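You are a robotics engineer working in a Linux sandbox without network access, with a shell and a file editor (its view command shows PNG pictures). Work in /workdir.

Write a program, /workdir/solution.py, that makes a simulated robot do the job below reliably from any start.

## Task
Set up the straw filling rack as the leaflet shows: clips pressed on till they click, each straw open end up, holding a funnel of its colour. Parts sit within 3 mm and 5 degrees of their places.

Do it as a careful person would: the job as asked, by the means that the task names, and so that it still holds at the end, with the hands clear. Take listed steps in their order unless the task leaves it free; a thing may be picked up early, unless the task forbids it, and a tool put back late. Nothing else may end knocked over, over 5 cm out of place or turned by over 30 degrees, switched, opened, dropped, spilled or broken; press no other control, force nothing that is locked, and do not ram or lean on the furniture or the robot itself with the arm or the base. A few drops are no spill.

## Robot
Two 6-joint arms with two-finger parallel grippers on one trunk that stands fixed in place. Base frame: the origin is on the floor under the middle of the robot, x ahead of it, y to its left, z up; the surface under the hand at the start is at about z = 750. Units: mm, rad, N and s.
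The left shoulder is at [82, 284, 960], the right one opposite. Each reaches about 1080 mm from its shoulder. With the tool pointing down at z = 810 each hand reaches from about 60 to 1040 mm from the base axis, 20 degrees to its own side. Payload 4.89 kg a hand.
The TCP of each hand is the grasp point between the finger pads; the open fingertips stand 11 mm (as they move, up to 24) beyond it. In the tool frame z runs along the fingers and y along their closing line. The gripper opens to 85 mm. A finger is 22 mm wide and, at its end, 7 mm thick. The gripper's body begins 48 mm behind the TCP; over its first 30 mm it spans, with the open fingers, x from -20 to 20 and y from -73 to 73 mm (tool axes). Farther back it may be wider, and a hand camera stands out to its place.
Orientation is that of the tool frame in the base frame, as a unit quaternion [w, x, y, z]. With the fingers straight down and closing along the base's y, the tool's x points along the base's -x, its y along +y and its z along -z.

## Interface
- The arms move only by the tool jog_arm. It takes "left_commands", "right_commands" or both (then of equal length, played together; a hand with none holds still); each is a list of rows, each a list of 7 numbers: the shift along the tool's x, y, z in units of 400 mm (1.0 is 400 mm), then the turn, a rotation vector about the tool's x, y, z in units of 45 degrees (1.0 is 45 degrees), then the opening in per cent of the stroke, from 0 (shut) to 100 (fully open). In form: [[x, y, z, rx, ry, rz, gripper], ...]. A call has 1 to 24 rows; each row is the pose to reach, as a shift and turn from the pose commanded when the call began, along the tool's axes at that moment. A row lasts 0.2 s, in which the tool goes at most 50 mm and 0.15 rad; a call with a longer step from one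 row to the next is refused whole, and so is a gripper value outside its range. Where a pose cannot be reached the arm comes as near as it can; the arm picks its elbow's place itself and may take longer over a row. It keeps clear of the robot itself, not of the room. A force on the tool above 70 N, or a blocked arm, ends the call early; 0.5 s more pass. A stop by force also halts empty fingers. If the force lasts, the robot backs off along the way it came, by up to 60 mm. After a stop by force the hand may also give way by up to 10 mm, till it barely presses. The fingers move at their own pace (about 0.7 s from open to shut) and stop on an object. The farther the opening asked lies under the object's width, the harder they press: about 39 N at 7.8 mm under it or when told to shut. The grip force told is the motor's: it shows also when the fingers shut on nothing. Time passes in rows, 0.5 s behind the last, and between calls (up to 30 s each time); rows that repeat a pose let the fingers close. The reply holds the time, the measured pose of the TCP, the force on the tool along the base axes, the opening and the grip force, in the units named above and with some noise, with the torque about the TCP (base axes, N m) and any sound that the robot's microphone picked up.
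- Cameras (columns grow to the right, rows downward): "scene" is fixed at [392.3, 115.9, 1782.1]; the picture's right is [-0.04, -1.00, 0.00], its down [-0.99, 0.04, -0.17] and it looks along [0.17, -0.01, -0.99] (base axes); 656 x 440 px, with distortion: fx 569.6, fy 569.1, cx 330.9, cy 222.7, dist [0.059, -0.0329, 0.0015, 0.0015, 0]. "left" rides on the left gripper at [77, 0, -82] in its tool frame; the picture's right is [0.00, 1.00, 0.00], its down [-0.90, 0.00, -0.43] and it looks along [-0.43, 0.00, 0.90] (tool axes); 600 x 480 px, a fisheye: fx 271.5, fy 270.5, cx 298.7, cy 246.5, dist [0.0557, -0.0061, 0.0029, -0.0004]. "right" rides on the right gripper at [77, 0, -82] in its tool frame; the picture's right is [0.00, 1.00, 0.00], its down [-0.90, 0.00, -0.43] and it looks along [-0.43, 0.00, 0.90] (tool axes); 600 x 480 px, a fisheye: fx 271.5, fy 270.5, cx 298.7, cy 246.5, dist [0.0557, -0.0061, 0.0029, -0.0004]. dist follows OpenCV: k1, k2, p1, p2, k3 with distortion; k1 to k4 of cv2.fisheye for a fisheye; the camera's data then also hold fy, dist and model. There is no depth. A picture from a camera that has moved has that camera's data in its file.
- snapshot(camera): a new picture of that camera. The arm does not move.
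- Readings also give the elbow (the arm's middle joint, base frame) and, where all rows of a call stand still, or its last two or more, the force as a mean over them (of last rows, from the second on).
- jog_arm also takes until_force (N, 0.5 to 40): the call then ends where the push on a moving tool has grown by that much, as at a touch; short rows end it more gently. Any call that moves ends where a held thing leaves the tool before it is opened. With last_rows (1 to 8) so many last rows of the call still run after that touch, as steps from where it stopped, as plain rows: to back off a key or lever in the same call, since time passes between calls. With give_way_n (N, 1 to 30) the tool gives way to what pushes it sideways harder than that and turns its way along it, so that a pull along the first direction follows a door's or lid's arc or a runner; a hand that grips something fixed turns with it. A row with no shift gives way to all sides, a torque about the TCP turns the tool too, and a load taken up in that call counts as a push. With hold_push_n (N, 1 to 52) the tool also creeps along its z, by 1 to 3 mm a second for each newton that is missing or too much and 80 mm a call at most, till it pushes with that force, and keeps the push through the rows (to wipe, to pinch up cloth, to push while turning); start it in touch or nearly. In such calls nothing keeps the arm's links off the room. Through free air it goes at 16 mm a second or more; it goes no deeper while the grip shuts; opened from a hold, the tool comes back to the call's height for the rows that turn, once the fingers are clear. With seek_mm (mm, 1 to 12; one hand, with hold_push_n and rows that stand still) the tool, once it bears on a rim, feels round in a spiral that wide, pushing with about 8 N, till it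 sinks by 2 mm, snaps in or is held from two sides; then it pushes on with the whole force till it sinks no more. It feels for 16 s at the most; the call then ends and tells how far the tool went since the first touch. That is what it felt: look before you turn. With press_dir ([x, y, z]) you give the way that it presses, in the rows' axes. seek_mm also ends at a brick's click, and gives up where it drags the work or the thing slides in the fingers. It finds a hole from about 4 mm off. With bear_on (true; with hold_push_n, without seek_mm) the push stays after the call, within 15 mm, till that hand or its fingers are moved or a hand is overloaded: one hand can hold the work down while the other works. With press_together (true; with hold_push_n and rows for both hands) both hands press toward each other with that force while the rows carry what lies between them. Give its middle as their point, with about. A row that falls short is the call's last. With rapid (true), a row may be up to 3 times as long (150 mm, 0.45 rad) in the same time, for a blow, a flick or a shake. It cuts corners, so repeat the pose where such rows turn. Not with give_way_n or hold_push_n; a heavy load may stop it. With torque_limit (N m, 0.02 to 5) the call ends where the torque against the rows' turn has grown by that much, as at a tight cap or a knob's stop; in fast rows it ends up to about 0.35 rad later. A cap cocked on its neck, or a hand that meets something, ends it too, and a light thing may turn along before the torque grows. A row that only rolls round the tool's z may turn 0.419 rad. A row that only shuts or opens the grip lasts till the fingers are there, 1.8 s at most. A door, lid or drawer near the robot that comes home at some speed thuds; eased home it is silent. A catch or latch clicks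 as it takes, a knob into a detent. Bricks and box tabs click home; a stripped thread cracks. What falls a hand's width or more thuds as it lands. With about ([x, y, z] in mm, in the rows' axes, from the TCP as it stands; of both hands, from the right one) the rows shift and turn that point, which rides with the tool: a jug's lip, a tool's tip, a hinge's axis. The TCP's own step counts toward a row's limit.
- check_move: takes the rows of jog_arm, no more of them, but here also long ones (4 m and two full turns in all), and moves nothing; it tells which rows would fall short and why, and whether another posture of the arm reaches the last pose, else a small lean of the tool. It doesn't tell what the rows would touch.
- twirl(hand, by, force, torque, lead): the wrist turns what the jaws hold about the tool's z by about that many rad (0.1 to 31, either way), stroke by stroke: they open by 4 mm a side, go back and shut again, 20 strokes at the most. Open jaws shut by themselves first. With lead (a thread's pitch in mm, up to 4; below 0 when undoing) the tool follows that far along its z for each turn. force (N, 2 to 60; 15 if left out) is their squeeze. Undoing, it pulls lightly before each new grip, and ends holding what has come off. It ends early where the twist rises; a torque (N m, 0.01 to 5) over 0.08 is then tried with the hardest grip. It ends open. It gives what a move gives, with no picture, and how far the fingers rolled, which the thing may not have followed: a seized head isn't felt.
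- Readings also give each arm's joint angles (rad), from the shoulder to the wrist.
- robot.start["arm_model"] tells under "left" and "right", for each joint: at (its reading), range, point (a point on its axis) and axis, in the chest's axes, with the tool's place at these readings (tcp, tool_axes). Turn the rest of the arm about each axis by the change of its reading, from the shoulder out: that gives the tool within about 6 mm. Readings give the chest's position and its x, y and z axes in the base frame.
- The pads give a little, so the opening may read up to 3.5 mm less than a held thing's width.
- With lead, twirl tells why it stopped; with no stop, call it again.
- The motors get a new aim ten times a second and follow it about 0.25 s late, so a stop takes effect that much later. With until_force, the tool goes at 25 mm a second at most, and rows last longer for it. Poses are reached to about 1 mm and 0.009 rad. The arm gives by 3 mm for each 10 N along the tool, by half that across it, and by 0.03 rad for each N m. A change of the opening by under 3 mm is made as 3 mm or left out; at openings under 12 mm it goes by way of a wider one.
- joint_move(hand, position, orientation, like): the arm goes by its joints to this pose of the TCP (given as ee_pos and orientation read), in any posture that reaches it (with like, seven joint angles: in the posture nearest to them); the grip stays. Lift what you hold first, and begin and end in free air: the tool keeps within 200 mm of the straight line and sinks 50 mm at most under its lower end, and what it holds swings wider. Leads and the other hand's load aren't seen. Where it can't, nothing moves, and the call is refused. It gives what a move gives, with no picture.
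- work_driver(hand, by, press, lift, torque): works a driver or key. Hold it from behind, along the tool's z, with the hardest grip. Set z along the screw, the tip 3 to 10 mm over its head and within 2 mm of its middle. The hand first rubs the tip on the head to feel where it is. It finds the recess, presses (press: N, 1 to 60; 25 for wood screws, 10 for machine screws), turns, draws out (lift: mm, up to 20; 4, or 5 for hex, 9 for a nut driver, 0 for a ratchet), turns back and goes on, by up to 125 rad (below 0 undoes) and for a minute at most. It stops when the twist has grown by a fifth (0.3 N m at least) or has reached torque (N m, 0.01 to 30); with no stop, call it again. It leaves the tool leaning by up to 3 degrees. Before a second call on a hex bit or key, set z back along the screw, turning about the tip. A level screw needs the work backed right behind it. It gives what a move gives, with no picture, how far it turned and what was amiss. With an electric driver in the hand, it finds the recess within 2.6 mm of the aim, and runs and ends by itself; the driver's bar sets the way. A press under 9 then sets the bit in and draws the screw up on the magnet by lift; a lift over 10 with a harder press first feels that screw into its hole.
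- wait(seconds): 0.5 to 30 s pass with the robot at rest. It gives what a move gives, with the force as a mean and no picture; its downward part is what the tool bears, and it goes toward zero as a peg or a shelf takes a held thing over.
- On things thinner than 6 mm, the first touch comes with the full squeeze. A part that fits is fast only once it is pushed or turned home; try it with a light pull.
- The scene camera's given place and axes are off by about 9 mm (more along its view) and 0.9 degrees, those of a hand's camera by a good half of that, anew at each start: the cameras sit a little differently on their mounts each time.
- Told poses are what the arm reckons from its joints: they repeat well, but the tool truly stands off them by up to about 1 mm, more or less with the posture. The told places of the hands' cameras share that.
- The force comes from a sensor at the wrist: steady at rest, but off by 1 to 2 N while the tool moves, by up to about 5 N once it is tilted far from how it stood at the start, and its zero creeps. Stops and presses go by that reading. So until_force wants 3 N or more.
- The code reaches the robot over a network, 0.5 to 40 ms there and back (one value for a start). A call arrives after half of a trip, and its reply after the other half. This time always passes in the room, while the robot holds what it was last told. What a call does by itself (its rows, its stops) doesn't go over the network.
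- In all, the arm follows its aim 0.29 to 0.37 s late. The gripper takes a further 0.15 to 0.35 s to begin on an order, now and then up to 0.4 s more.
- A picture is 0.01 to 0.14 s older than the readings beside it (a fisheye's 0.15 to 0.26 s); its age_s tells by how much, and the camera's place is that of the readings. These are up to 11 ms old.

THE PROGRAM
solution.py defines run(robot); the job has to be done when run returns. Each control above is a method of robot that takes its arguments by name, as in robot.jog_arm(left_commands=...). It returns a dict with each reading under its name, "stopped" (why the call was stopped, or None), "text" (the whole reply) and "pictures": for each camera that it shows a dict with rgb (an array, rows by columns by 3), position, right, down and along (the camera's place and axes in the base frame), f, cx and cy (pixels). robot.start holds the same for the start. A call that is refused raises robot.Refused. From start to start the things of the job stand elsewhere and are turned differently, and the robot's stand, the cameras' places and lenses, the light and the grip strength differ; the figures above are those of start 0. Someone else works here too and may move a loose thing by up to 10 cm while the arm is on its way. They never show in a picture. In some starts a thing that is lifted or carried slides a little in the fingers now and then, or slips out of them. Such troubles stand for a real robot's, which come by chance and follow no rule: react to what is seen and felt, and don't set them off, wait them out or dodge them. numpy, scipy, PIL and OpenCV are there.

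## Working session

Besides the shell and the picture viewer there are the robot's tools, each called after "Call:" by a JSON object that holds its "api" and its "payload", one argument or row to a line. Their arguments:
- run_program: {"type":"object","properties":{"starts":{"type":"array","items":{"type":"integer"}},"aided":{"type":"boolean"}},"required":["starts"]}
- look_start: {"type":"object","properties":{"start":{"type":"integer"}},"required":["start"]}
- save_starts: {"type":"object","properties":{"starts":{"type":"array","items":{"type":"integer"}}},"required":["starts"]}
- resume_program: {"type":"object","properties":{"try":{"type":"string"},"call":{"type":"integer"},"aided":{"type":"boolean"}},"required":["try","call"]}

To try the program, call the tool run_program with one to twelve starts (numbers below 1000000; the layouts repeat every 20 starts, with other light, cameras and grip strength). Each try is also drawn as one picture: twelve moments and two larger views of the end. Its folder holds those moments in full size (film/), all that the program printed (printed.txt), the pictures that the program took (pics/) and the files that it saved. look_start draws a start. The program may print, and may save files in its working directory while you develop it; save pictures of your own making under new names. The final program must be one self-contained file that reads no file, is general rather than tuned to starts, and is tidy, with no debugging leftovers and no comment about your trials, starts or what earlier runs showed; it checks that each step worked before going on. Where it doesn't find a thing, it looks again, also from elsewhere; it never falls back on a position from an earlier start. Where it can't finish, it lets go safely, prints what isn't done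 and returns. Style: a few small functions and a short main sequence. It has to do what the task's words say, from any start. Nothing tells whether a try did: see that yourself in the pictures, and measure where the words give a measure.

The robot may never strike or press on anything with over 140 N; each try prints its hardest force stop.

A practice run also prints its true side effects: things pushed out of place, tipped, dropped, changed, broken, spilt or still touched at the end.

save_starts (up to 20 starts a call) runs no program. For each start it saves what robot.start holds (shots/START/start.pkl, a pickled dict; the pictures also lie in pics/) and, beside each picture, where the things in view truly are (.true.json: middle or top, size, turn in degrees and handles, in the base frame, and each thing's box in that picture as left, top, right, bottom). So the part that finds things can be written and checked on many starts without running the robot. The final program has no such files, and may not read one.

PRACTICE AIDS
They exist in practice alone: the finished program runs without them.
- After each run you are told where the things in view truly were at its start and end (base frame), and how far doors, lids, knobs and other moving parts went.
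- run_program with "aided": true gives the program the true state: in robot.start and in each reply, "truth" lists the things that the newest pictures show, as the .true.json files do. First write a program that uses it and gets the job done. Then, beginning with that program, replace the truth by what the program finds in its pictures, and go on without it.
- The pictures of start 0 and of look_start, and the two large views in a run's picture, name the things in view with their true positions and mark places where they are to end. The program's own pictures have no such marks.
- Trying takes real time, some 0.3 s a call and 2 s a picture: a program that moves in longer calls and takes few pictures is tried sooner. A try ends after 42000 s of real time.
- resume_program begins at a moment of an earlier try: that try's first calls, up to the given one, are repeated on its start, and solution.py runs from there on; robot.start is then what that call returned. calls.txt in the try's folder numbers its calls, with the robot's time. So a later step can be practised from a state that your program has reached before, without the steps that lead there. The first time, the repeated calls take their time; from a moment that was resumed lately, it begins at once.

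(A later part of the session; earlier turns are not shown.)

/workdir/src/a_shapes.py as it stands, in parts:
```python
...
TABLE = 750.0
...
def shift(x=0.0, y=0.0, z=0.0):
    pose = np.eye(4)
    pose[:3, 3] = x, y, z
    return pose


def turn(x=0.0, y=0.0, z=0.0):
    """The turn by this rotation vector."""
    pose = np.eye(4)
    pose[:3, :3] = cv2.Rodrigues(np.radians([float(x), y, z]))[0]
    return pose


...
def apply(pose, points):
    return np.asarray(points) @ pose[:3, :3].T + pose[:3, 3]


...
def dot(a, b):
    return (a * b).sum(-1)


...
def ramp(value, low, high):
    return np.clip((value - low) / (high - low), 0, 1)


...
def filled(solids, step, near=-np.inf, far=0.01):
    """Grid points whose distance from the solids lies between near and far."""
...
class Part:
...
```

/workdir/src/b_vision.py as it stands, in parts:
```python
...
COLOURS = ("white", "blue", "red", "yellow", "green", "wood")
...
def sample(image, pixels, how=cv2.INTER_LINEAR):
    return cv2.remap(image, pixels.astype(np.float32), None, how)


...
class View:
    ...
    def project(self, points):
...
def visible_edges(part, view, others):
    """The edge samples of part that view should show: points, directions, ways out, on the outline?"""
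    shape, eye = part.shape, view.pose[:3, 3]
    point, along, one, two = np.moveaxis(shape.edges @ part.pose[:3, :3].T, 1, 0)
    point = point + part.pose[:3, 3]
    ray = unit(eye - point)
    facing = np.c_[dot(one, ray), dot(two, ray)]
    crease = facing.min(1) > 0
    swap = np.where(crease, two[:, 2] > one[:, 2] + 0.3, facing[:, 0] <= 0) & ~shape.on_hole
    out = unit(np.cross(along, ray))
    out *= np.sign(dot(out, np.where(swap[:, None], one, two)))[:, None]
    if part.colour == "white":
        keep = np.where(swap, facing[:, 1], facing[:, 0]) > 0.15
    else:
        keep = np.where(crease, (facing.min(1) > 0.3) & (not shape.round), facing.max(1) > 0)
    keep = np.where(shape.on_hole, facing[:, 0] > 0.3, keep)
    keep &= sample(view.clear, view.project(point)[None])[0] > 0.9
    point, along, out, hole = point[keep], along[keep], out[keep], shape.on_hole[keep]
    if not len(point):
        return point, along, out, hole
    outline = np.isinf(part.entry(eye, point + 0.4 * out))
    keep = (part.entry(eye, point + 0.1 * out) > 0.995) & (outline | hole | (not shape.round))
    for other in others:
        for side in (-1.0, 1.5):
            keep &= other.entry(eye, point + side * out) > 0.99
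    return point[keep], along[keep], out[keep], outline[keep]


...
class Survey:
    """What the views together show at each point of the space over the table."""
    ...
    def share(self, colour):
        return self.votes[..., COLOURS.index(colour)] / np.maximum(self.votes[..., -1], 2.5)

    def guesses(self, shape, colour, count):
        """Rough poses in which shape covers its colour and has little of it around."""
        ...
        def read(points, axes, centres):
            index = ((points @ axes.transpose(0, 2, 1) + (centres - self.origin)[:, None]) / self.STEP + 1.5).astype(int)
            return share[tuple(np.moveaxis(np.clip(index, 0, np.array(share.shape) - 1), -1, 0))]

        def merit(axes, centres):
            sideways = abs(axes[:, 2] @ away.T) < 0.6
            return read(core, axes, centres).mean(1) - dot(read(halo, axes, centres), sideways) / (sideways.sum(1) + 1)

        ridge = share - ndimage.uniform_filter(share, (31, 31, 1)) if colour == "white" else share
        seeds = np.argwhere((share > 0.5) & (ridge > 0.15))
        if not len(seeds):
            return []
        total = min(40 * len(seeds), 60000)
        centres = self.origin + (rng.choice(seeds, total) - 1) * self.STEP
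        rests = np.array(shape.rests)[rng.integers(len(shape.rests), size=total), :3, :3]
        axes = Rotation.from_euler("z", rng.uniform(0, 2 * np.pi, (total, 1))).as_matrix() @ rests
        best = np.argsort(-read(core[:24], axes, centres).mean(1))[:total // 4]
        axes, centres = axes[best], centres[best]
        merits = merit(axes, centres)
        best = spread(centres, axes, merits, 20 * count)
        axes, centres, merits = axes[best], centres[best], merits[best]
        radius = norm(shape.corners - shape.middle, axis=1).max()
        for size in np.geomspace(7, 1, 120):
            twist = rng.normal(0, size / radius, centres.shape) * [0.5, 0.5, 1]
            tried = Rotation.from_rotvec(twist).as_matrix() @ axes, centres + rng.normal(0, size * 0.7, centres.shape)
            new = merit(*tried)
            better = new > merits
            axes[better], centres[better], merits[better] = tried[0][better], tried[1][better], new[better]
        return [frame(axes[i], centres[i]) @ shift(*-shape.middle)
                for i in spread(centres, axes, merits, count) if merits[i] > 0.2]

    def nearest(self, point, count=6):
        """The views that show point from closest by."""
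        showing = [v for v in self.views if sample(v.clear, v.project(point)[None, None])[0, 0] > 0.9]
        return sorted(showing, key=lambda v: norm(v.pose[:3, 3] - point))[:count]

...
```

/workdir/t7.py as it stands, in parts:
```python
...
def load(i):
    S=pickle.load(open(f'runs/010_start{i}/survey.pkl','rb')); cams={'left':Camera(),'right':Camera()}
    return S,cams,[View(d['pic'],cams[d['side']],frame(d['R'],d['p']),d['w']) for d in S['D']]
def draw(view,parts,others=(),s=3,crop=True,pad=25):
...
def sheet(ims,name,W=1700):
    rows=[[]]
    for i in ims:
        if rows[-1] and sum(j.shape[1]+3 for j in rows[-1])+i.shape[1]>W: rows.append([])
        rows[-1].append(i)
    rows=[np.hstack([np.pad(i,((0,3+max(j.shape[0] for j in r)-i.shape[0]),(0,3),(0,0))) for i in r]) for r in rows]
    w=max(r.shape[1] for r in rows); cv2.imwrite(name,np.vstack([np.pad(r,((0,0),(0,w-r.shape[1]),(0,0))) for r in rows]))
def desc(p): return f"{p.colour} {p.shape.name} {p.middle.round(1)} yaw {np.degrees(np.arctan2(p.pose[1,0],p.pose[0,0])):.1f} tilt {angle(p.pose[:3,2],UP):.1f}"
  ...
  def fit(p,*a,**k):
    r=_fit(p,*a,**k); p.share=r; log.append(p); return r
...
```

```bash
cd /workdir && cat t7.py t8.py lib0.py; tail -30 solution.py; cat mont.py
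```

```text
import pickle,sys,time,json
exec(open('src/a_shapes.py').read()+open('src/b_vision.py').read())
np.set_printoptions(precision=2,suppress=True,linewidth=170)
def load(i):
    S=pickle.load(open(f'runs/010_start{i}/survey.pkl','rb')); cams={'left':Camera(),'right':Camera()}
    return S,cams,[View(d['pic'],cams[d['side']],frame(d['R'],d['p']),d['w']) for d in S['D']]
def draw(view,parts,others=(),s=3,crop=True,pad=25):
    im=cv2.resize(view.lens['rgb'][...,::-1],None,fx=s,fy=s,interpolation=cv2.INTER_CUBIC); U=[]
    cs,_=cv2.findContours(cv2.resize(view.clear,None,fx=s,fy=s).round().astype(np.uint8),cv2.RETR_LIST,1); cv2.drawContours(im,cs,-1,(255,255,0),1)
    for p in parts:
        o=[x for x in others if x is not p]
        u=view.project(visible_edges(p,view,o)[0]); U.append(view.project(apply(p.pose,p.shape.corners)))
        for col,uu in (((255,0,255),u),((0,255,0),find_edges(p,view,o,1.5)[2])):
            for a in uu: cv2.circle(im,tuple(((a+.5)*s-.5).round().astype(int).tolist()),1,col,-1)
    if crop:
        U=np.concatenate(U); a=(np.clip(U.min(0)-pad,0,[560,440])*s).astype(int); b=(np.clip(U.max(0)+pad,40,600)*s).astype(int); im=im[a[1]:b[1],a[0]:b[0]]
    return np.ascontiguousarray(im[::-1,::-1])
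def sheet(ims,name,W=1700):
    rows=[[]]
    for i in ims:
        if rows[-1] and sum(j.shape[1]+3 for j in rows[-1])+i.shape[1]>W: rows.append([])
        rows[-1].append(i)
    rows=[np.hstack([np.pad(i,((0,3+max(j.shape[0] for j in r)-i.shape[0]),(0,3),(0,0))) for i in r]) for r in rows]
    w=max(r.shape[1] for r in rows); cv2.imwrite(name,np.vstack([np.pad(r,((0,0),(0,w-r.shape[1]),(0,0))) for r in rows]))
def desc(p): return f"{p.colour} {p.shape.name} {p.middle.round(1)} yaw {np.degrees(np.arctan2(p.pose[1,0],p.pose[0,0])):.1f} tilt {angle(p.pose[:3,2],UP):.1f}"
if __name__=='__main__':
  _fit=fit; log=[]
  def fit(p,*a,**k):
    r=_fit(p,*a,**k); p.share=r; log.append(p); return r
  for i in map(int,sys.argv[1:]):
    t=time.time(); S,cams,V=load(i); print('=====',i,time.time()-t)
    sv=Survey([v for v,d in zip(V,S['D']) if d['name']=='survey'],40)
    g=sv.guesses(BASE,'white',3); print(time.time()-t)
    for c in cams.values():
        b=Part(BASE,'white',g[0]); m=b.middle; b.pose=shift(m[0],m[1],TABLE)@turn(z=np.degrees(np.arctan2(g[0][1,0],g[0][0,0])))
        r=fit(b,[v for v in V if v.camera is c],(10,10,1,.1,.1,5),reaches=(14,8,4,2.5,1.5),camera=c); print(desc(b),round(r,2),c.error[:3,3],rotvec(c.error))
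    for v in V: v.mask_gripper(); v.colours=v.sort_colours()
    sv=Survey(V); print(time.time()-t); parts=[b]
    for sh,col,n in [(BAR,'blue',1),(PLATE,'white',1),(UPRIGHT,'white',2),(CLIP,'blue',2)]+[(s,c,2) for s in (STRAW,FUNNEL) for c in ('red','yellow','green')]:
        log.clear(); f=sv.find(sh,col,n,parts); parts+=f
        out=[]
        for p in f:
            tr=[np.array(x['centre'])-p.middle for x in S['truth'] if sh.name in x['name']]
            e=min(tr,key=norm).round(1) if tr else None
            out.append(f"{p.share:.2f} {e if e is not None and norm(e)<8 else p.middle.round()} t{angle(p.pose[:3,2],UP):.1f}")
        rest=[p.share for p in log if not any(overlap(p,q) for q in parts)]
        print(col,sh.name,'MISSING' if len(f)<n else '',' | '.join(out),'next %.2f'%max(rest+[0]))
    print(time.time()-t)
    pickle.dump((sv.heights(),[(p.shape.name,p.colour,p.pose) for p in parts],{k:c.error for k,c in cams.items()}),open(f'v/s{i}.pkl','wb'))
from t7 import *
i=int(sys.argv[1]); S,cams,V=load(i); H,P,E=pickle.load(open(f'v/s{i}.pkl','rb'))
for k in E: cams[k].error=E[k]
for v in V: v.mask_gripper(); v.colours=v.sort_colours()
SH={s.name:s for s in (BASE,BAR,PLATE,UPRIGHT,CLIP,STRAW,FUNNEL)}
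P=[Part(SH[n],c,T) for n,c,T in P]
def cls(v):
    return np.ascontiguousarray(sum(v.colours[c][...,None]*np.array(k) for c,k in zip(COLOURS,((255,255,255),(255,0,0),(0,0,255),(0,255,255),(0,255,0),(40,80,120)))).clip(0,255).astype(np.uint8)[::-1,::-1])
if __name__=='__main__':
    J=list(map(int,sys.argv[2:]))
    sheet([draw(V[j],P,s=1.4,crop=False) for j in J]+[cls(V[j]) for j in J],'v/a.png')
import numpy as np, cv2, pickle
from scipy.spatial.transform import Rotation as Rot
DOWN=np.diag([-1.,1,-1])
def rz(a): return Rot.from_euler('z',a,degrees=True).as_matrix()
def ry(a): return Rot.from_euler('y',a,degrees=True).as_matrix()
def rx(a): return Rot.from_euler('x',a,degrees=True).as_matrix()
class Arm:
    def __init__(s,robot,side):
        s.robot,s.side=robot,side; s.grip=robot.start[side+'_grip_width']/.85 if robot.start[side+'_gripper_force']<5 else 0; s.grip=min(100,s.grip); s.read(robot.start)
    def read(s,r):
        s.r=r; q=r[s.side+'_orientation']
        s.p=np.array(r[s.side+'_ee_pos'],float); s.R=Rot.from_quat([*q[1:],q[0]]).as_matrix()
        s.F=np.array(r[s.side+'_ft_force']); s.w=r[s.side+'_grip_width']
        return r
    def rows(s,p,R,step=45,turn=.14,hold=0):
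        d=s.R.T@(np.array(p)-s.p); rv=Rot.from_matrix(s.R.T@R).as_rotvec()
        n=max(1,int(np.ceil(max(np.linalg.norm(d)/step,np.linalg.norm(rv)/turn))))
        return [[*(d*k/n/400),*(rv*k/n/(np.pi/4)),s.grip] for k in list(range(1,n+1))+[n]*hold]
    def go(s,p=None,R=None,grip=None,step=45,turn=.14,hold=0,**kw):
        p=s.p.copy() if p is None else np.array(p,float); R=s.R.copy() if R is None else R
        if grip is not None: s.grip=min(100,grip/.85)
        while True:
            rows=s.rows(p,R,step,turn,hold)
            r=s.read(s.robot.jog_arm(**{s.side+'_commands':[[float(x) for x in r] for r in rows[:24]]},**kw))
            if len(rows)<=24 or r['stopped']: return r
    def snap(s):
        r=s.robot.snapshot(camera=s.side); return r['pictures'][s.side]
    def look(s,target,dist,R):
        cam=np.array([77,0,-82.]); al=np.array([-.43,0,.903])
        return s.go(np.array(target)-R@(cam+al*dist),R)
        return r
    def rows(s,p,R,step=45,turn=.14,hold=0):
        d=s.R.T@(np.array(p)-s.p); rv=Rot.from_matrix(s.R.T@R).as_rotvec()
        n=max(1,int(np.ceil(max(np.linalg.norm(d)/step,np.linalg.norm(rv)/turn))))
        return [[*(d*k/n/400),*(rv*k/n/(np.pi/4)),s.grip] for k in list(range(1,n+1))+[n]*hold]
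    def go(s,p=None,R=None,grip=None,step=45,turn=.14,hold=2,**kw):
        p=s.p.copy() if p is None else np.array(p,float); R=s.R.copy() if R is None else R
        if grip is not None: s.grip=min(100,grip/.85)
        while True:
            rows=s.rows(p,R,step,turn,hold)
            r=s.read(s.robot.jog_arm(**{s.side+'_commands':[[float(x) for x in r] for r in rows[:24]]},**kw))
            if len(rows)<=24 or r['stopped']: return r
    def snap(s):
        r=s.robot.snapshot(camera=s.side); return r['pictures'][s.side]
    def look(s,target,dist,R):
        cam=np.array([77,0,-82.]); al=np.array([-.43,0,.903])
        return s.go(np.array(target)-R@(cam+al*dist),R)
def run(robot):
    L,Rr=Arm(robot,'left'),Arm(robot,'right')
    B=[t for t in robot.start['truth'] if 'base' in t['name']][0]['centre']
    D=[]
    def snap(a,name): D.append(dict(name=name,side=a.side,pic=a.snap(),p=a.p,R=a.R,w=a.w,q=a.r[a.side+'_joint angles']))
    Rr.go([380,-420,1150],DOWN)
    for a,s in ((L,1),(Rr,-1)):
        for x,y,z,yaw in ((460,60,1050,0),(800,60,1060,0),(820,300,1060,-70),(620,370,1050,0),(460,300,1040,-50)):
            a.go([x,s*y,z],rz(s*yaw)@DOWN); snap(a,'survey')
        for yaw,tilt,d in ((-130,15,320),(-45,-10,360),(30,25,310),(100,0,320)):
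            a.look(B,d,rz(s*yaw)@ry(tilt)@DOWN); snap(a,'cal')
        a.go([380,s*420,1150],DOWN)
    pickle.dump(dict(D=D,truth=robot.start['truth'],model=robot.start['arm_model']),open('survey.pkl','wb'))
import cv2,sys,numpy as np
# mont.py out cols scale rot files...
out,cols,sc,rot=sys.argv[1],int(sys.argv[2]),float(sys.argv[3]),int(sys.argv[4])
ims=[]
for f in sys.argv[5:]:
    im=cv2.imread(f)
    if rot: im=np.ascontiguousarray(im[::-1,::-1])
    im=cv2.resize(im,None,fx=sc,fy=sc,interpolation=cv2.INTER_CUBIC if sc>1 else cv2.INTER_AREA)
    cv2.putText(im,f.split('/')[-1][:-4],(3,14),0,.5,(0,255,255),1)
    ims.append(im)
h=max(i.shape[0] for i in ims);w=max(i.shape[1] for i in ims)
ims=[np.pad(i,((0,h-i.shape[0]),(0,w-i.shape[1]),(0,0))) for i in ims]
while len(ims)%cols: ims.append(ims[0]*0)
cv2.imwrite(out,np.vstack([np.hstack(ims[j:j+cols]) for j in range(0,len(ims),cols)]))
```

```bash
cd /workdir && python3 t7.py 2 && python3 t8.py 2 0 2 && python3 - <<'E'
import pickle
S=pickle.load(open('runs/010_start2/survey.pkl','rb'))
for t in S['truth']: print({k:v for k,v in t.items() if k not in('box','boxes')})
E
```

```text
===== 2 0.614600658416748
2.24998140335083
white base [701.6  94.8 760.8] yaw 89.1 tilt 0.1 0.99 [-3.93 -1.42  3.46] [ 0.11  0.22 -0.17]
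white base [701.6  94.6 759.8] yaw 89.1 tilt 0.1 0.95 [ 0.92 -0.43 13.1 ] [-0.34 -0.31  0.1 ]
7.789795160293579
blue well bar  0.93 [-0.4  1.1  0.6] t3.4 next 0.00
white guide plate  0.99 [-0.   1.4  0.4] t0.3 next 0.35
white upright MISSING 0.50 [1043.  721.  760.] t95.9 next 0.07
blue clip  0.92 [882. -92. 761.] t1.2 | 0.81 [ 977. -240.  759.] t0.2 next 0.00
red straw  0.47 [651. 359. 864.] t0.2 | 0.46 [-0.5  0.6  0.3] t0.8 next 0.35
yellow straw MISSING 0.47 [-0.6  0.3  0.8] t0.5 next 0.45
green straw  0.58 [ 0.4 -0.   0.7] t0.3 | 0.46 [610. 345. 861.] t0.4 next 0.21
red funnel  0.79 [787. -97. 800.] t142.5 | 0.72 [0.2 0.2 0.5] t1.5 next 0.00
yellow funnel  0.67 [-0.5  1.2  0.1] t1.4 | 0.66 [-0.8  1.2 -0.1] t1.2 next 0.00
green funnel  0.75 [0.5 1.  0.3] t1.2 | 0.71 [559. -81. 772.] t1.2 next 0.00
24.60980987548828
{'name': 'filling rack base', 'centre': [701.0, 96.0, 767.0], 'size': [300.0, 90.0, 34.0], 'yaw': -91.0, 'tilt': 0, 'foot_top_z': [750.0, 784.0]}
{'name': 'well bar', 'centre': [801.0, 122.0, 773.0], 'size': [244.0, 32.0, 18.0], 'yaw': -99.0, 'tilt': 0, 'foot_top_z': [764.0, 782.0]}
{'name': 'guide plate', 'centre': [878.0, 110.0, 768.0], 'size': [296.0, 44.0, 8.0], 'yaw': -99.0, 'tilt': 0, 'foot_top_z': [764.0, 772.0]}
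{'name': 'white upright', 'centre': [843.0, 376.0, 820.0], 'size': [8.0, 60.0, 126.0], 'yaw': -108.0, 'tilt': 0, 'foot_top_z': [757.0, 883.0]}
{'name': 'white upright', 'centre': [828.0, 329.0, 820.0], 'size': [8.0, 60.0, 126.0], 'yaw': -108.0, 'tilt': 0, 'foot_top_z': [757.0, 883.0]}
{'name': 'red straw', 'centre': [651.0, 359.0, 832.0], 'size': [12.0, 12.0, 150.0], 'yaw': -72.0, 'tilt': 0, 'foot_top_z': [757.0, 907.0]}
{'name': 'red funnel', 'centre': [794.0, -103.0, 772.0], 'size': [33.0, 33.0, 44.0], 'yaw': 84.0, 'tilt': 0, 'foot_top_z': [750.0, 794.0]}
{'name': 'red straw', 'centre': [597.0, 383.0, 832.0], 'size': [12.0, 12.0, 150.0], 'yaw': -72.0, 'tilt': 0, 'foot_top_z': [757.0, 907.0]}
{'name': 'red funnel', 'centre': [591.0, -2.0, 772.0], 'size': [33.0, 33.0, 44.0], 'yaw': 32.0, 'tilt': 0, 'foot_top_z': [750.0, 794.0]}
{'name': 'yellow straw', 'centre': [622.0, 307.0, 832.0], 'size': [12.0, 12.0, 150.0], 'yaw': -72.0, 'tilt': 0, 'foot_top_z': [757.0, 907.0]}
{'name': 'yellow funnel', 'centre': [848.0, -174.0, 772.0], 'size': [33.0, 33.0, 44.0], 'yaw': 47.0, 'tilt': 0, 'foot_top_z': [750.0, 794.0]}
{'name': 'yellow straw', 'centre': [639.0, 397.0, 832.0], 'size': [12.0, 12.0, 150.0], 'yaw': -72.0, 'tilt': 0, 'foot_top_z': [757.0, 907.0]}
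{'name': 'yellow funnel', 'centre': [889.0, -300.0, 772.0], 'size': [33.0, 33.0, 44.0], 'yaw': 143.0, 'tilt': 0, 'foot_top_z': [750.0, 794.0]}
{'name': 'green straw', 'centre': [609.0, 345.0, 832.0], 'size': [12.0, 12.0, 150.0], 'yaw': -72.0, 'tilt': 0, 'foot_top_z': [757.0, 907.0]}
{'name': 'green funnel', 'centre': [490.0, -69.0, 772.0], 'size': [33.0, 33.0, 44.0], 'yaw': 36.0, 'tilt': 0, 'foot_top_z': [750.0, 794.0]}
{'name': 'green straw', 'centre': [664.0, 321.0, 832.0], 'size': [12.0, 12.0, 150.0], 'yaw': -72.0, 'tilt': 0, 'foot_top_z': [757.0, 907.0]}
```

View /workdir/v/a.png

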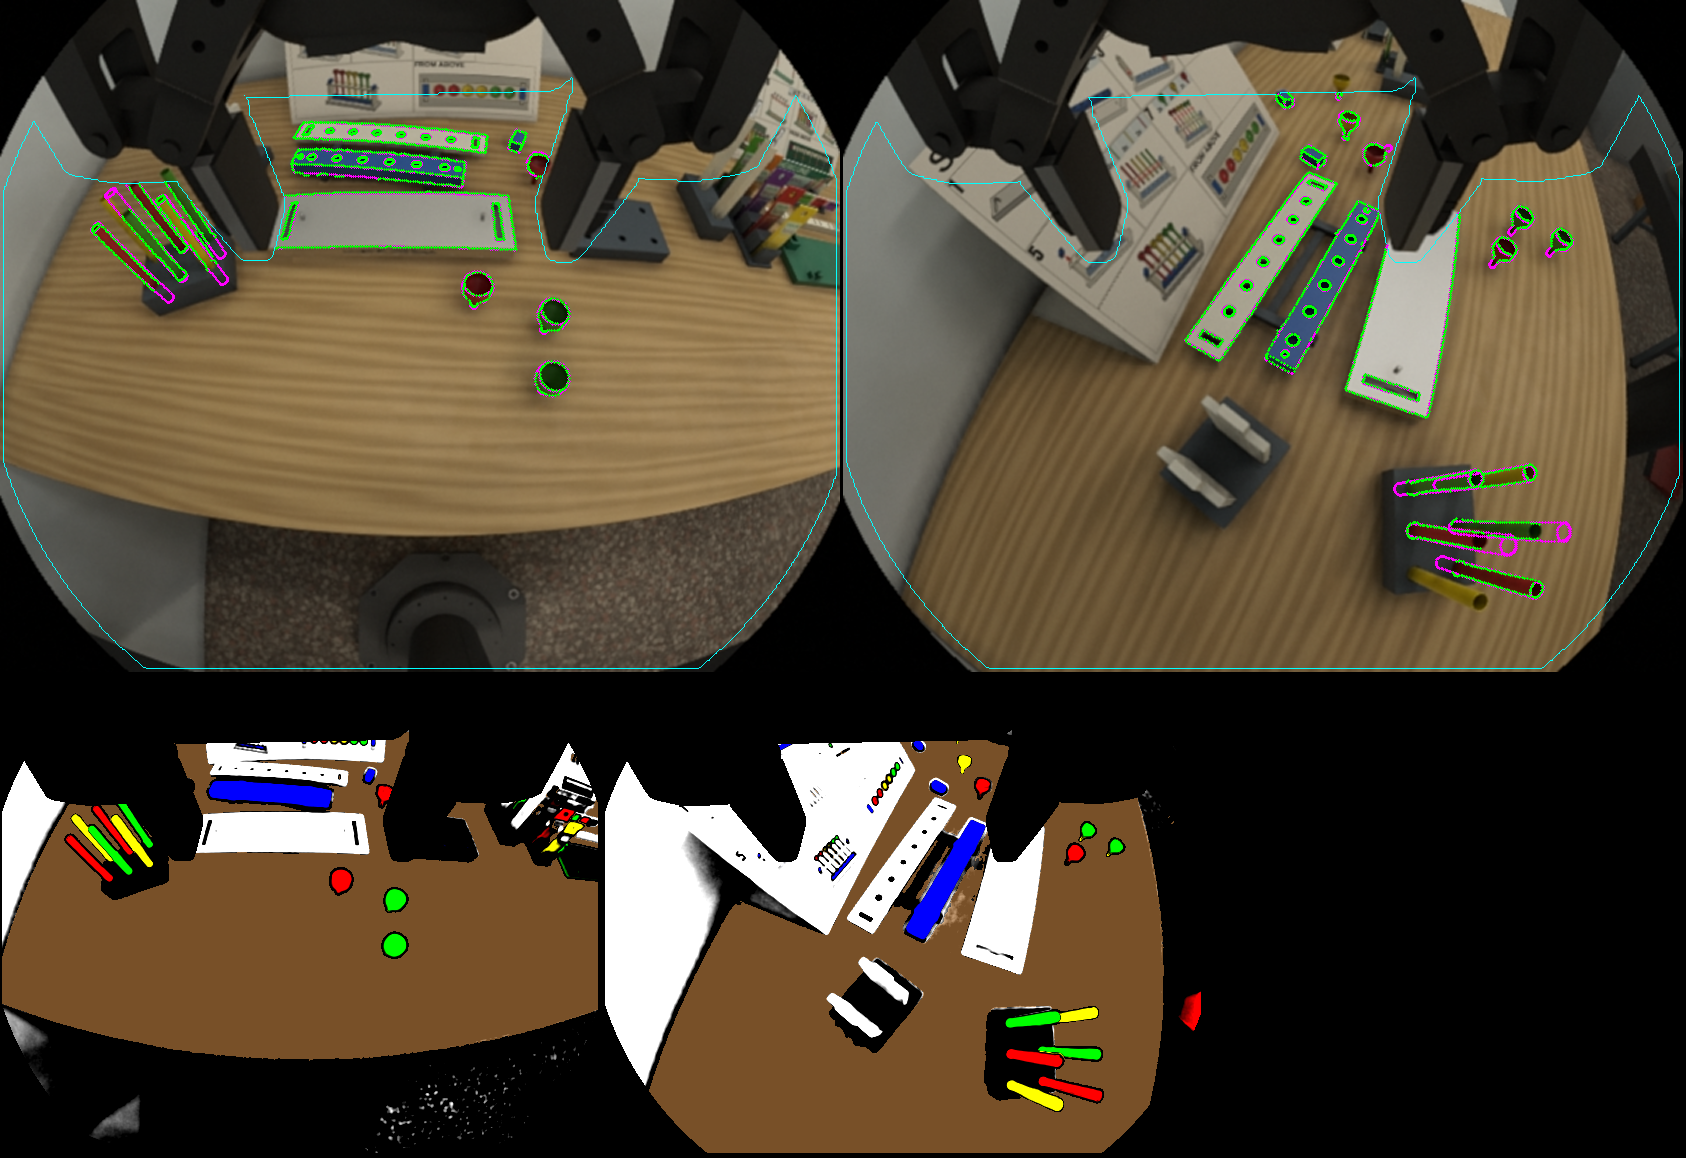

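```bash
cd /workdir && cat > t9.py <<'E'
from t8 import *
sv=Survey(V)
ims=[]
for t in S['truth']:
    if 'upright' in t['name']:
        c=t['centre']; p=Part(UPRIGHT,'white',shift(c[0],c[1],757)@turn(z=t['yaw']))
        vs=sv.nearest(p.middle); print(len(vs))
        pts=apply(p.pose,filled(UPRIGHT.solids,2,far=-1)); idx=((pts-sv.origin)/4+.5).astype(int)
        print('core',sv.share('white')[tuple(idx.T)].mean(), sv.votes[...,-1][tuple(idx.T)].mean())
        print(fit(p,vs,(5,5,5,10,10,10),reaches=(7,4,2.5,1.5)),desc(p)); ims.append(p)
sheet([draw(v,ims,s=3) for v in vs]+[cv2.resize((cv2.applyColorMap(H.clip(0,255).astype(np.uint8),cv2.COLORMAP_TURBO))[::-1,::-1],None,fx=3,fy=3,interpolation=0)],'v/a.png')
E
python3 t9.py 2
```

```text
6
core 0.88078827 9.736517
0.6201716738197425 white upright [842.2 374.9 819.5] yaw -107.7 tilt 1.8
6
core 0.882047 11.294184
0.6752910737386805 white upright [828.5 328.2 819.4] yaw -108.2 tilt 0.5
```

View /workdir/v/a.png

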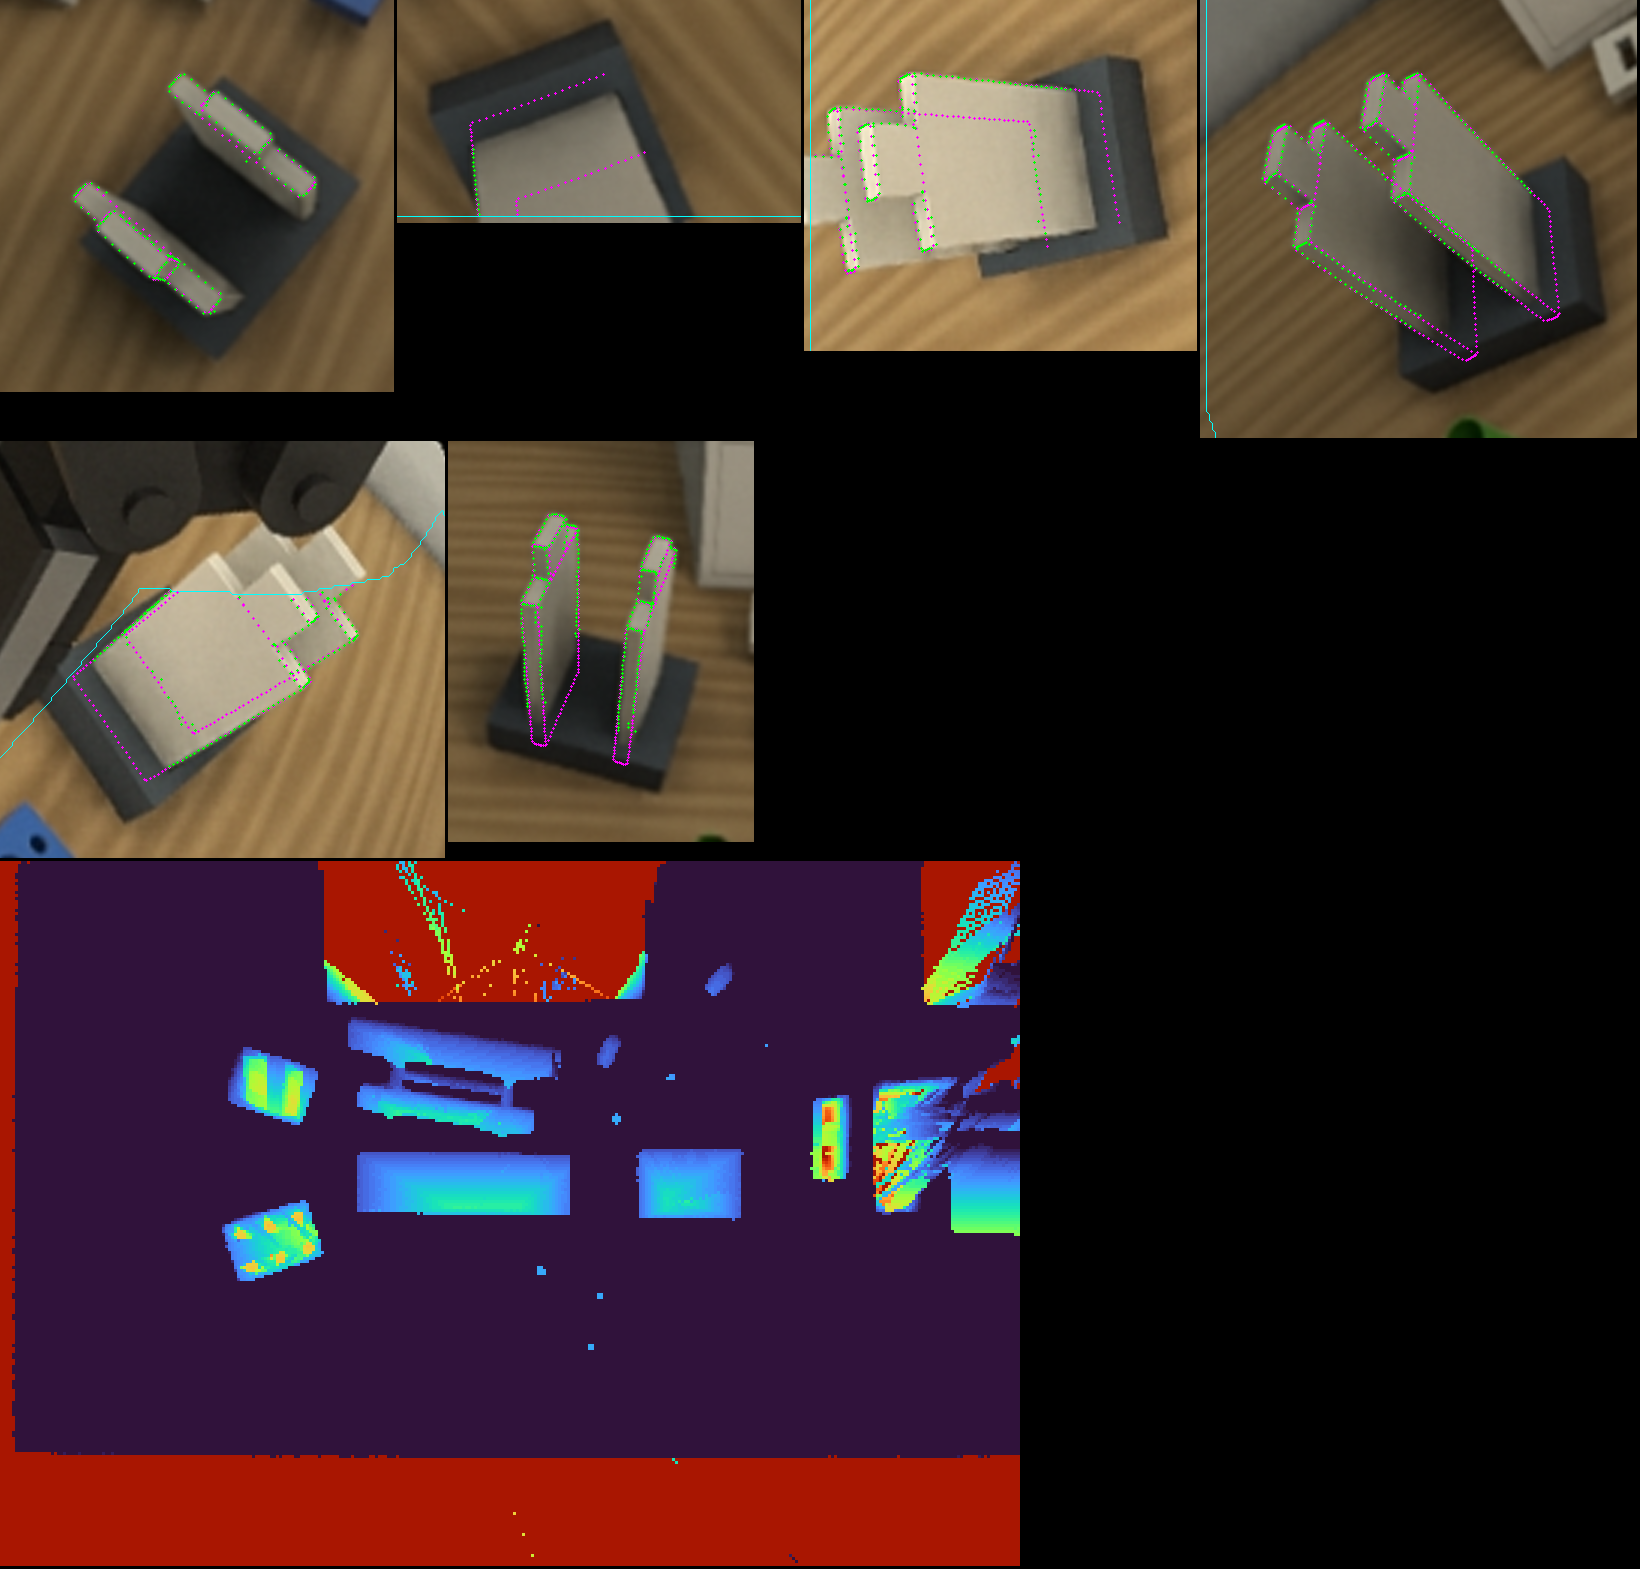

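```bash
cd /workdir && python3 - <<'E'
import re
s=open('src/b_vision.py').read()
s=s.replace('''        return self.votes[..., COLOURS.index(colour)] / np.maximum(self.votes[..., -1], 2.5)
''','''        """Near 1 where all views show this colour, near 0 where some look through to the table."""
        share = self.votes[..., COLOURS.index(colour)] / np.maximum(self.votes[..., -1], 2.5)
        return share ** (3 if colour == "white" else 1) * np.exp(-0.6 * self.votes[..., -2])
''')
s=s.replace('''        def merit(axes, centres):
            sideways = abs(axes[:, 2] @ away.T) < 0.6
            return read(core, axes, centres).mean(1) - dot(read(halo, axes, centres), sideways) / (sideways.sum(1) + 1)
''','''        def cover(points, axes, centres):
            gap = centres[:, 2] + (axes[:, 2] @ (shape.corners - shape.middle).T).min(1) - TABLE
            return read(points, axes, centres).mean(1) - 0.3 * ramp(gap, 8, 38) - ramp(gap, -2, -30)

        def merit(axes, centres):
            sideways = abs(axes[:, 2] @ away.T) < 0.6
            return cover(core, axes, centres) - dot(read(halo, axes, centres), sideways) / (sideways.sum(1) + 1)
''')
s=s.replace("np.argsort(-read(core[:24], axes, centres).mean(1))","np.argsort(-cover(core[:24], axes, centres))")
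s=s.replace("seeds = np.argwhere((share > 0.5) & (ridge > 0.15))","seeds = np.argwhere(ridge > 0.3)")
s=s.replace("if merits[i] > 0.2]","if merits[i] > 0.1]")
s=s.replace('''    keep &= sample(view.clear, view.project(point)[None])[0] > 0.9
''','''    keep &= sample(view.clear, view.project(point)[None])[0] > 0.9
    if point[:, 2].max() > TABLE + 100:
        keep &= point[:, 2] > TABLE + 36                    # a tall part's foot sits in something
''')
open('src/b_vision.py','w').write(s)
E
(python3 t7.py 1 2 10 11 > v/o1.txt &  python3 t7.py 12 15 18 > v/o2.txt; wait); cat v/o1.txt v/o2.txt | grep -v '^[0-9]'
```

```text
===== 1 0.7413239479064941
white base [596.2 103.5 761. ] yaw 107.0 tilt 0.0 1.0 [ 4.37 -3.7   0.23] [-0.04 -0.4   0.54]
white base [596.4 103.5 759.9] yaw 106.9 tilt 0.1 0.98 [-3.67 -0.76 -2.44] [ 0.28 -0.31  0.19]
blue well bar  0.89 [ 0.3 -0.   0.3] t0.6 next 0.00
white guide plate  0.98 [-0.9 -0.6  0.6] t0.6 next 0.42
white upright  0.80 [0.1 0.6 0.3] t0.3 | 0.47 [1113.  607.  758.] t80.4 next 0.45
blue clip  0.90 [ 759. -109.  760.] t1.6 | 0.89 [ 922. -183.  758.] t1.3 next 0.00
red straw  0.68 [-0.3 -0.6 -0.4] t0.3 | 0.65 [-0.4 -0.6 -0.3] t0.5 next 0.17
yellow straw  0.72 [ 0.1 -0.4 -0.9] t0.2 | 0.71 [-0.3  0.  -0.6] t0.4 next 0.28
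green straw  0.64 [-0.4 -1.  -0.3] t0.3 | 0.56 [-0.1 -0.3 -0.9] t0.3 next 0.21
red funnel  0.74 [-1.4 -0.   0.3] t0.9 | 0.68 [-0.2  0.1 -0.2] t1.9 next 0.00
yellow funnel  0.70 [-0.2  0.3  1.5] t0.3 | 0.62 [-0.1 -0.3  1.1] t0.9 next 0.00
green funnel  0.82 [838. -62. 800.] t144.8 | 0.80 [ 739. -176.  760.] t69.7 next 0.00
===== 2 0.6603341102600098
white base [701.6  94.8 760.8] yaw -90.9 tilt 0.1 0.99 [-3.93 -1.42  3.46] [ 0.11  0.22 -0.17]
white base [701.6  94.6 759.8] yaw -90.9 tilt 0.1 0.95 [ 0.92 -0.43 13.1 ] [-0.34 -0.31  0.1 ]
blue well bar  0.93 [-0.4  1.1  0.6] t3.4 next 0.00
white guide plate  0.99 [-0.   1.4  0.4] t0.3 next 0.41
white upright  0.49 [1036.  707.  762.] t85.0 | 0.46 [1070.  703.  772.] t88.7 next 0.40
blue clip  0.92 [882. -92. 761.] t1.2 | 0.82 [ 977. -240.  759.] t0.2 next 0.00
red straw  0.59 [-0.1  0.4  0.3] t0.5 | 0.56 [-0.3  0.4  0.3] t0.3 next 0.25
yellow straw  0.60 [-0.7  0.1  0.8] t0.4 | 0.50 [ 0.3 -0.2  0.4] t0.2 next 0.36
green straw  0.69 [0.6 0.3 0.6] t0.5 | 0.57 [-0.6 -0.6  0.9] t0.2 next 0.24
red funnel  0.72 [593.   1. 802.] t165.7 | 0.70 [787. -96. 799.] t136.3 next 0.00
yellow funnel  0.66 [-0.5  1.4  0.2] t1.3 | 0.66 [-0.7  1.3 -0.1] t1.2 next 0.00
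green funnel  0.75 [0.5 0.8 0.1] t0.6 | 0.73 [559. -81. 772.] t1.2 next 0.00
===== 10 0.5676834583282471
white base [430.8 138.8 760.3] yaw -9.2 tilt 0.1 0.97 [ 5.3   3.53 -3.06] [-0.39 -0.08 -0.94]
white base [430.4 139.1 759.5] yaw -9.1 tilt 0.1 0.99 [-4.44 -2.43 -4.01] [-0.26  0.35  0.48]
blue well bar  0.97 [0.4 0.  0.6] t0.7 next 0.00
white guide plate  1.00 [0.7 0.6 1. ] t1.0 next 0.37
white upright MISSING  next 0.40
blue clip  0.89 [ 411. -206.  758.] t0.5 | 0.87 [ 724. -204.  757.] t0.9 next 0.00
red straw  0.66 [0.8 0.1 0.6] t0.2 | 0.64 [ 0.4 -0.1  0.5] t0.1 next 0.18
yellow straw  0.61 [ 0.4 -0.2  0.1] t0.6 | 0.55 [-0.1 -0.  -0.1] t0.6 next 0.30
green straw  0.68 [0.1 0.  1. ] t0.2 | 0.58 [0.7 0.3 0.1] t0.3 next 0.26
red funnel  0.67 [0.2 0.5 0.7] t0.5 | 0.64 [ 441. -372.  797.] t137.5 next 0.00
yellow funnel  0.64 [ 0.9 -0.1  1.6] t66.2 | 0.58 [-0.3 -0.5  1.1] t0.8 next 0.00
green funnel  0.69 [ 0.2 -0.1  1.9] t1.1 | 0.68 [ 678. -261.  771.] t1.2 next 0.00
===== 11 0.5686254501342773
white base [648.   74.1 760.3] yaw 7.8 tilt 0.0 0.98 [  3.67  -3.26 -10.76] [-0.1  -0.16  0.37]
white base [648.4  75.8 758.8] yaw 7.9 tilt 0.1 0.94 [4.82 2.23 1.51] [ 0.11 -0.21 -0.18]
blue well bar  0.75 [-0.1  0.4  4. ] t0.5 next 0.00
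white guide plate  0.90 [-0.5  0.4  4. ] t0.7 next 0.42
white upright MISSING  next 0.43
blue clip  0.73 [ 542. -156.  758.] t1.6 | 0.70 [ 847. -310.  758.] t2.4 next 0.00
red straw  0.73 [1.4 0.9 0.7] t0.3 | 0.59 [0.7 1.4 0.5] t0.3 next 0.19
yellow straw MISSING 0.63 [0.7 1.1 0.4] t0.1 next 0.44
green straw  0.68 [0.8 1.3 0.5] t0.4 | 0.58 [ 1.7 -0.1  1.2] t0.4 next 0.16
red funnel  0.64 [1.6 0.9 0.5] t1.6 | 0.54 [ 1.3 -0.7  1.9] t2.0 next 0.00
yellow funnel  0.61 [ 1.9  0.3 -0.1] t1.7 | 0.57 [ 2.3 -0.9  1.2] t1.7 next 0.00
green funnel  0.52 [ 1.7 -0.7  0.5] t1.0 | 0.49 [711. -28. 797.] t152.3 next 0.00
===== 12 0.7503862380981445
white base [556.5  98.6 760.5] yaw 85.4 tilt 0.1 1.0 [-0.63 -1.25 -4.7 ] [ 0.39 -0.06  0.36]
white base [557.4  97.7 761.7] yaw 85.3 tilt 0.0 0.99 [-0.22  2.    7.56] [-0.01 -0.22 -0.25]
blue well bar  0.82 [-1.   0.8 -0.4] t6.1 next 0.00
white guide plate  0.82 [-0.4  1.3 -0.7] t0.2 next 0.40
white upright MISSING  next 0.22
blue clip  0.88 [419.  68. 759.] t0.9 | 0.87 [ 418. -294.  760.] t0.6 next 0.00
red straw  0.67 [-0.3 -0.1 -0.1] t0.2 | 0.61 [-0.3 -0.9  0.7] t0.6 next 0.36
yellow straw  0.55 [ 0.2 -0.7  0.4] t0.6 | 0.55 [0.  0.8 0.4] t0.8 next 0.26
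green straw  0.65 [441. 376. 846.] t0.4 | 0.64 [ 0.7 -0.9  0.4] t0.7 next 0.25
red funnel  0.74 [ 0.3  1.2 -0.5] t0.9 | 0.72 [ 0.3 -0.1  0.1] t1.8 next 0.00
yellow funnel  0.68 [-0.6 -0.   0.6] t0.9 | 0.67 [396. -20. 801.] t155.4 next 0.00
green funnel  0.73 [-0.3  1.3  0.1] t1.0 | 0.66 [ 664. -152.  772.] t0.7 next 0.00
===== 15 0.6872801780700684
white base [644.1 138.4 759.9] yaw -85.6 tilt 0.1 0.99 [ 3.19 -2.24  0.27] [-0.41  0.17 -0.19]
white base [644.2 138.1 759.7] yaw -85.6 tilt 0.1 1.0 [-0.6   1.98  4.54] [ 0.36  0.37 -0.09]
blue well bar  0.96 [-0.3 -0.3  1.2] t2.7 next 0.00
white guide plate  0.99 [ 0.6 -0.   1.5] t0.6 next 0.47
white upright MISSING  next 0.33
blue clip  0.92 [ 936. -208.  758.] t0.6 | 0.82 [ 658. -134.  758.] t0.3 next 0.00
red straw  0.70 [1.  0.  0.1] t0.3 | 0.63 [ 0.7 -0.5  0.1] t0.4 next 0.18
yellow straw  0.61 [ 1.1 -0.4  0.3] t0.9 | 0.56 [1.3 0.9 0.4] t0.9 next 0.27
green straw  0.65 [ 0.7 -1.   0.1] t0.7 | 0.55 [0.7 0.2 0.3] t0.2 next 0.16
red funnel  0.79 [0.9 0.1 0.7] t0.4 | 0.75 [-0.4 -0.3  1.7] t0.8 next 0.00
yellow funnel  0.77 [-0.4 -0.3  1.8] t2.3 | 0.65 [546. -11. 799.] t151.8 next 0.00
green funnel  0.79 [903. -68. 770.] t0.6 | 0.74 [ 0.1 -0.2  1.1] t70.5 next 0.00
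===== 18 0.5695717334747314
white base [624.4  -2.9 760.8] yaw -91.1 tilt 0.0 1.0 [ 1.31 -2.47 -3.26] [ 0.12  0.11 -0.07]
white base [624.1  -2.9 759.8] yaw -91.0 tilt 0.1 1.0 [ 0.9   0.29 -6.03] [ 0.16 -0.2  -0.26]
blue well bar  0.90 [0.7 0.2 0.6] t0.4 next 0.00
white guide plate  0.98 [ 0.9 -0.5  0.5] t0.3 next 0.53
white upright MISSING  next 0.42
blue clip  0.90 [ 776. -282.  758.] t0.3 | 0.89 [ 462. -137.  759.] t0.8 next 0.00
red straw  0.70 [ 0.6 -0.1  0.2] t0.5 | 0.54 [ 0.6 -0.1 -0.1] t0.3 next 0.25
yellow straw  0.70 [ 0.1  0.5 -0.1] t0.4 | 0.69 [-0.5  0.6  0.1] t0.4 next 0.42
green straw  0.70 [ 0.6 -0.4 -0.1] t0.6 | 0.59 [0.7 0.9 0.6] t1.0 next 0.34
red funnel  0.74 [0.1 0.6 0.8] t2.2 | 0.71 [0.1 0.6 1.1] t1.3 next 0.00
yellow funnel  0.72 [-0.8  0.4  1.6] t1.5 | 0.67 [-0.4  0.5  1. ] t1.6 next 0.00
green funnel  0.75 [ 898. -317.  771.] t1.5 | 0.75 [-0.3 -0.1  0.5] t1.1 next 0.00
```

```bash
cd /workdir && cat > t9.py <<'E'
from t8 import *
sv=Survey(V)
sh=sv.share('white'); ridge=sh-ndimage.uniform_filter(sh,(31,31,1))
print((ridge>.3).sum())
for g in sv.guesses(UPRIGHT,'white',12): print(desc(Part(UPRIGHT,'white',g)))
print([t['centre'] for t in S['truth'] if 'upright' in t['name']])
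f=lambda a: cv2.resize(cv2.applyColorMap((a*255).clip(0,255).astype(np.uint8),cv2.COLORMAP_TURBO)[::-1,::-1],None,fx=2,fy=2,interpolation=0)
sheet([f(sh[:,:,k]) for k in (2,5,15,25)],'v/a.png')
E
python3 t9.py 12
```

```text
241452
white upright [735.6 183.8 772.4] yaw -156.4 tilt 84.5
white upright [744.5  14.7 771. ] yaw 157.6 tilt 88.5
white upright [739.3 167.2 767.7] yaw -137.1 tilt 98.1
white upright [733.4 203.8 768.2] yaw -11.7 tilt 92.5
white upright [548.7   7.8 774.4] yaw -6.9 tilt 81.2
white upright [741.  104.8 769.6] yaw -111.4 tilt 97.5
white upright [742.8  11.9 776.3] yaw -126.8 tilt 74.7
white upright [550.2 185.5 756.8] yaw 128.8 tilt 93.6
white upright [550.2 219.8 766.1] yaw 34.1 tilt 94.6
white upright [1110.3 -578.5  777.7] yaw -124.5 tilt 104.3
white upright [585.5 215.6 769. ] yaw 50.9 tilt 84.4
white upright [557.  194.4 767.1] yaw 20.9 tilt 97.2
[[715.0, 381.0, 820.0], [690.0, 338.0, 820.0]]
```

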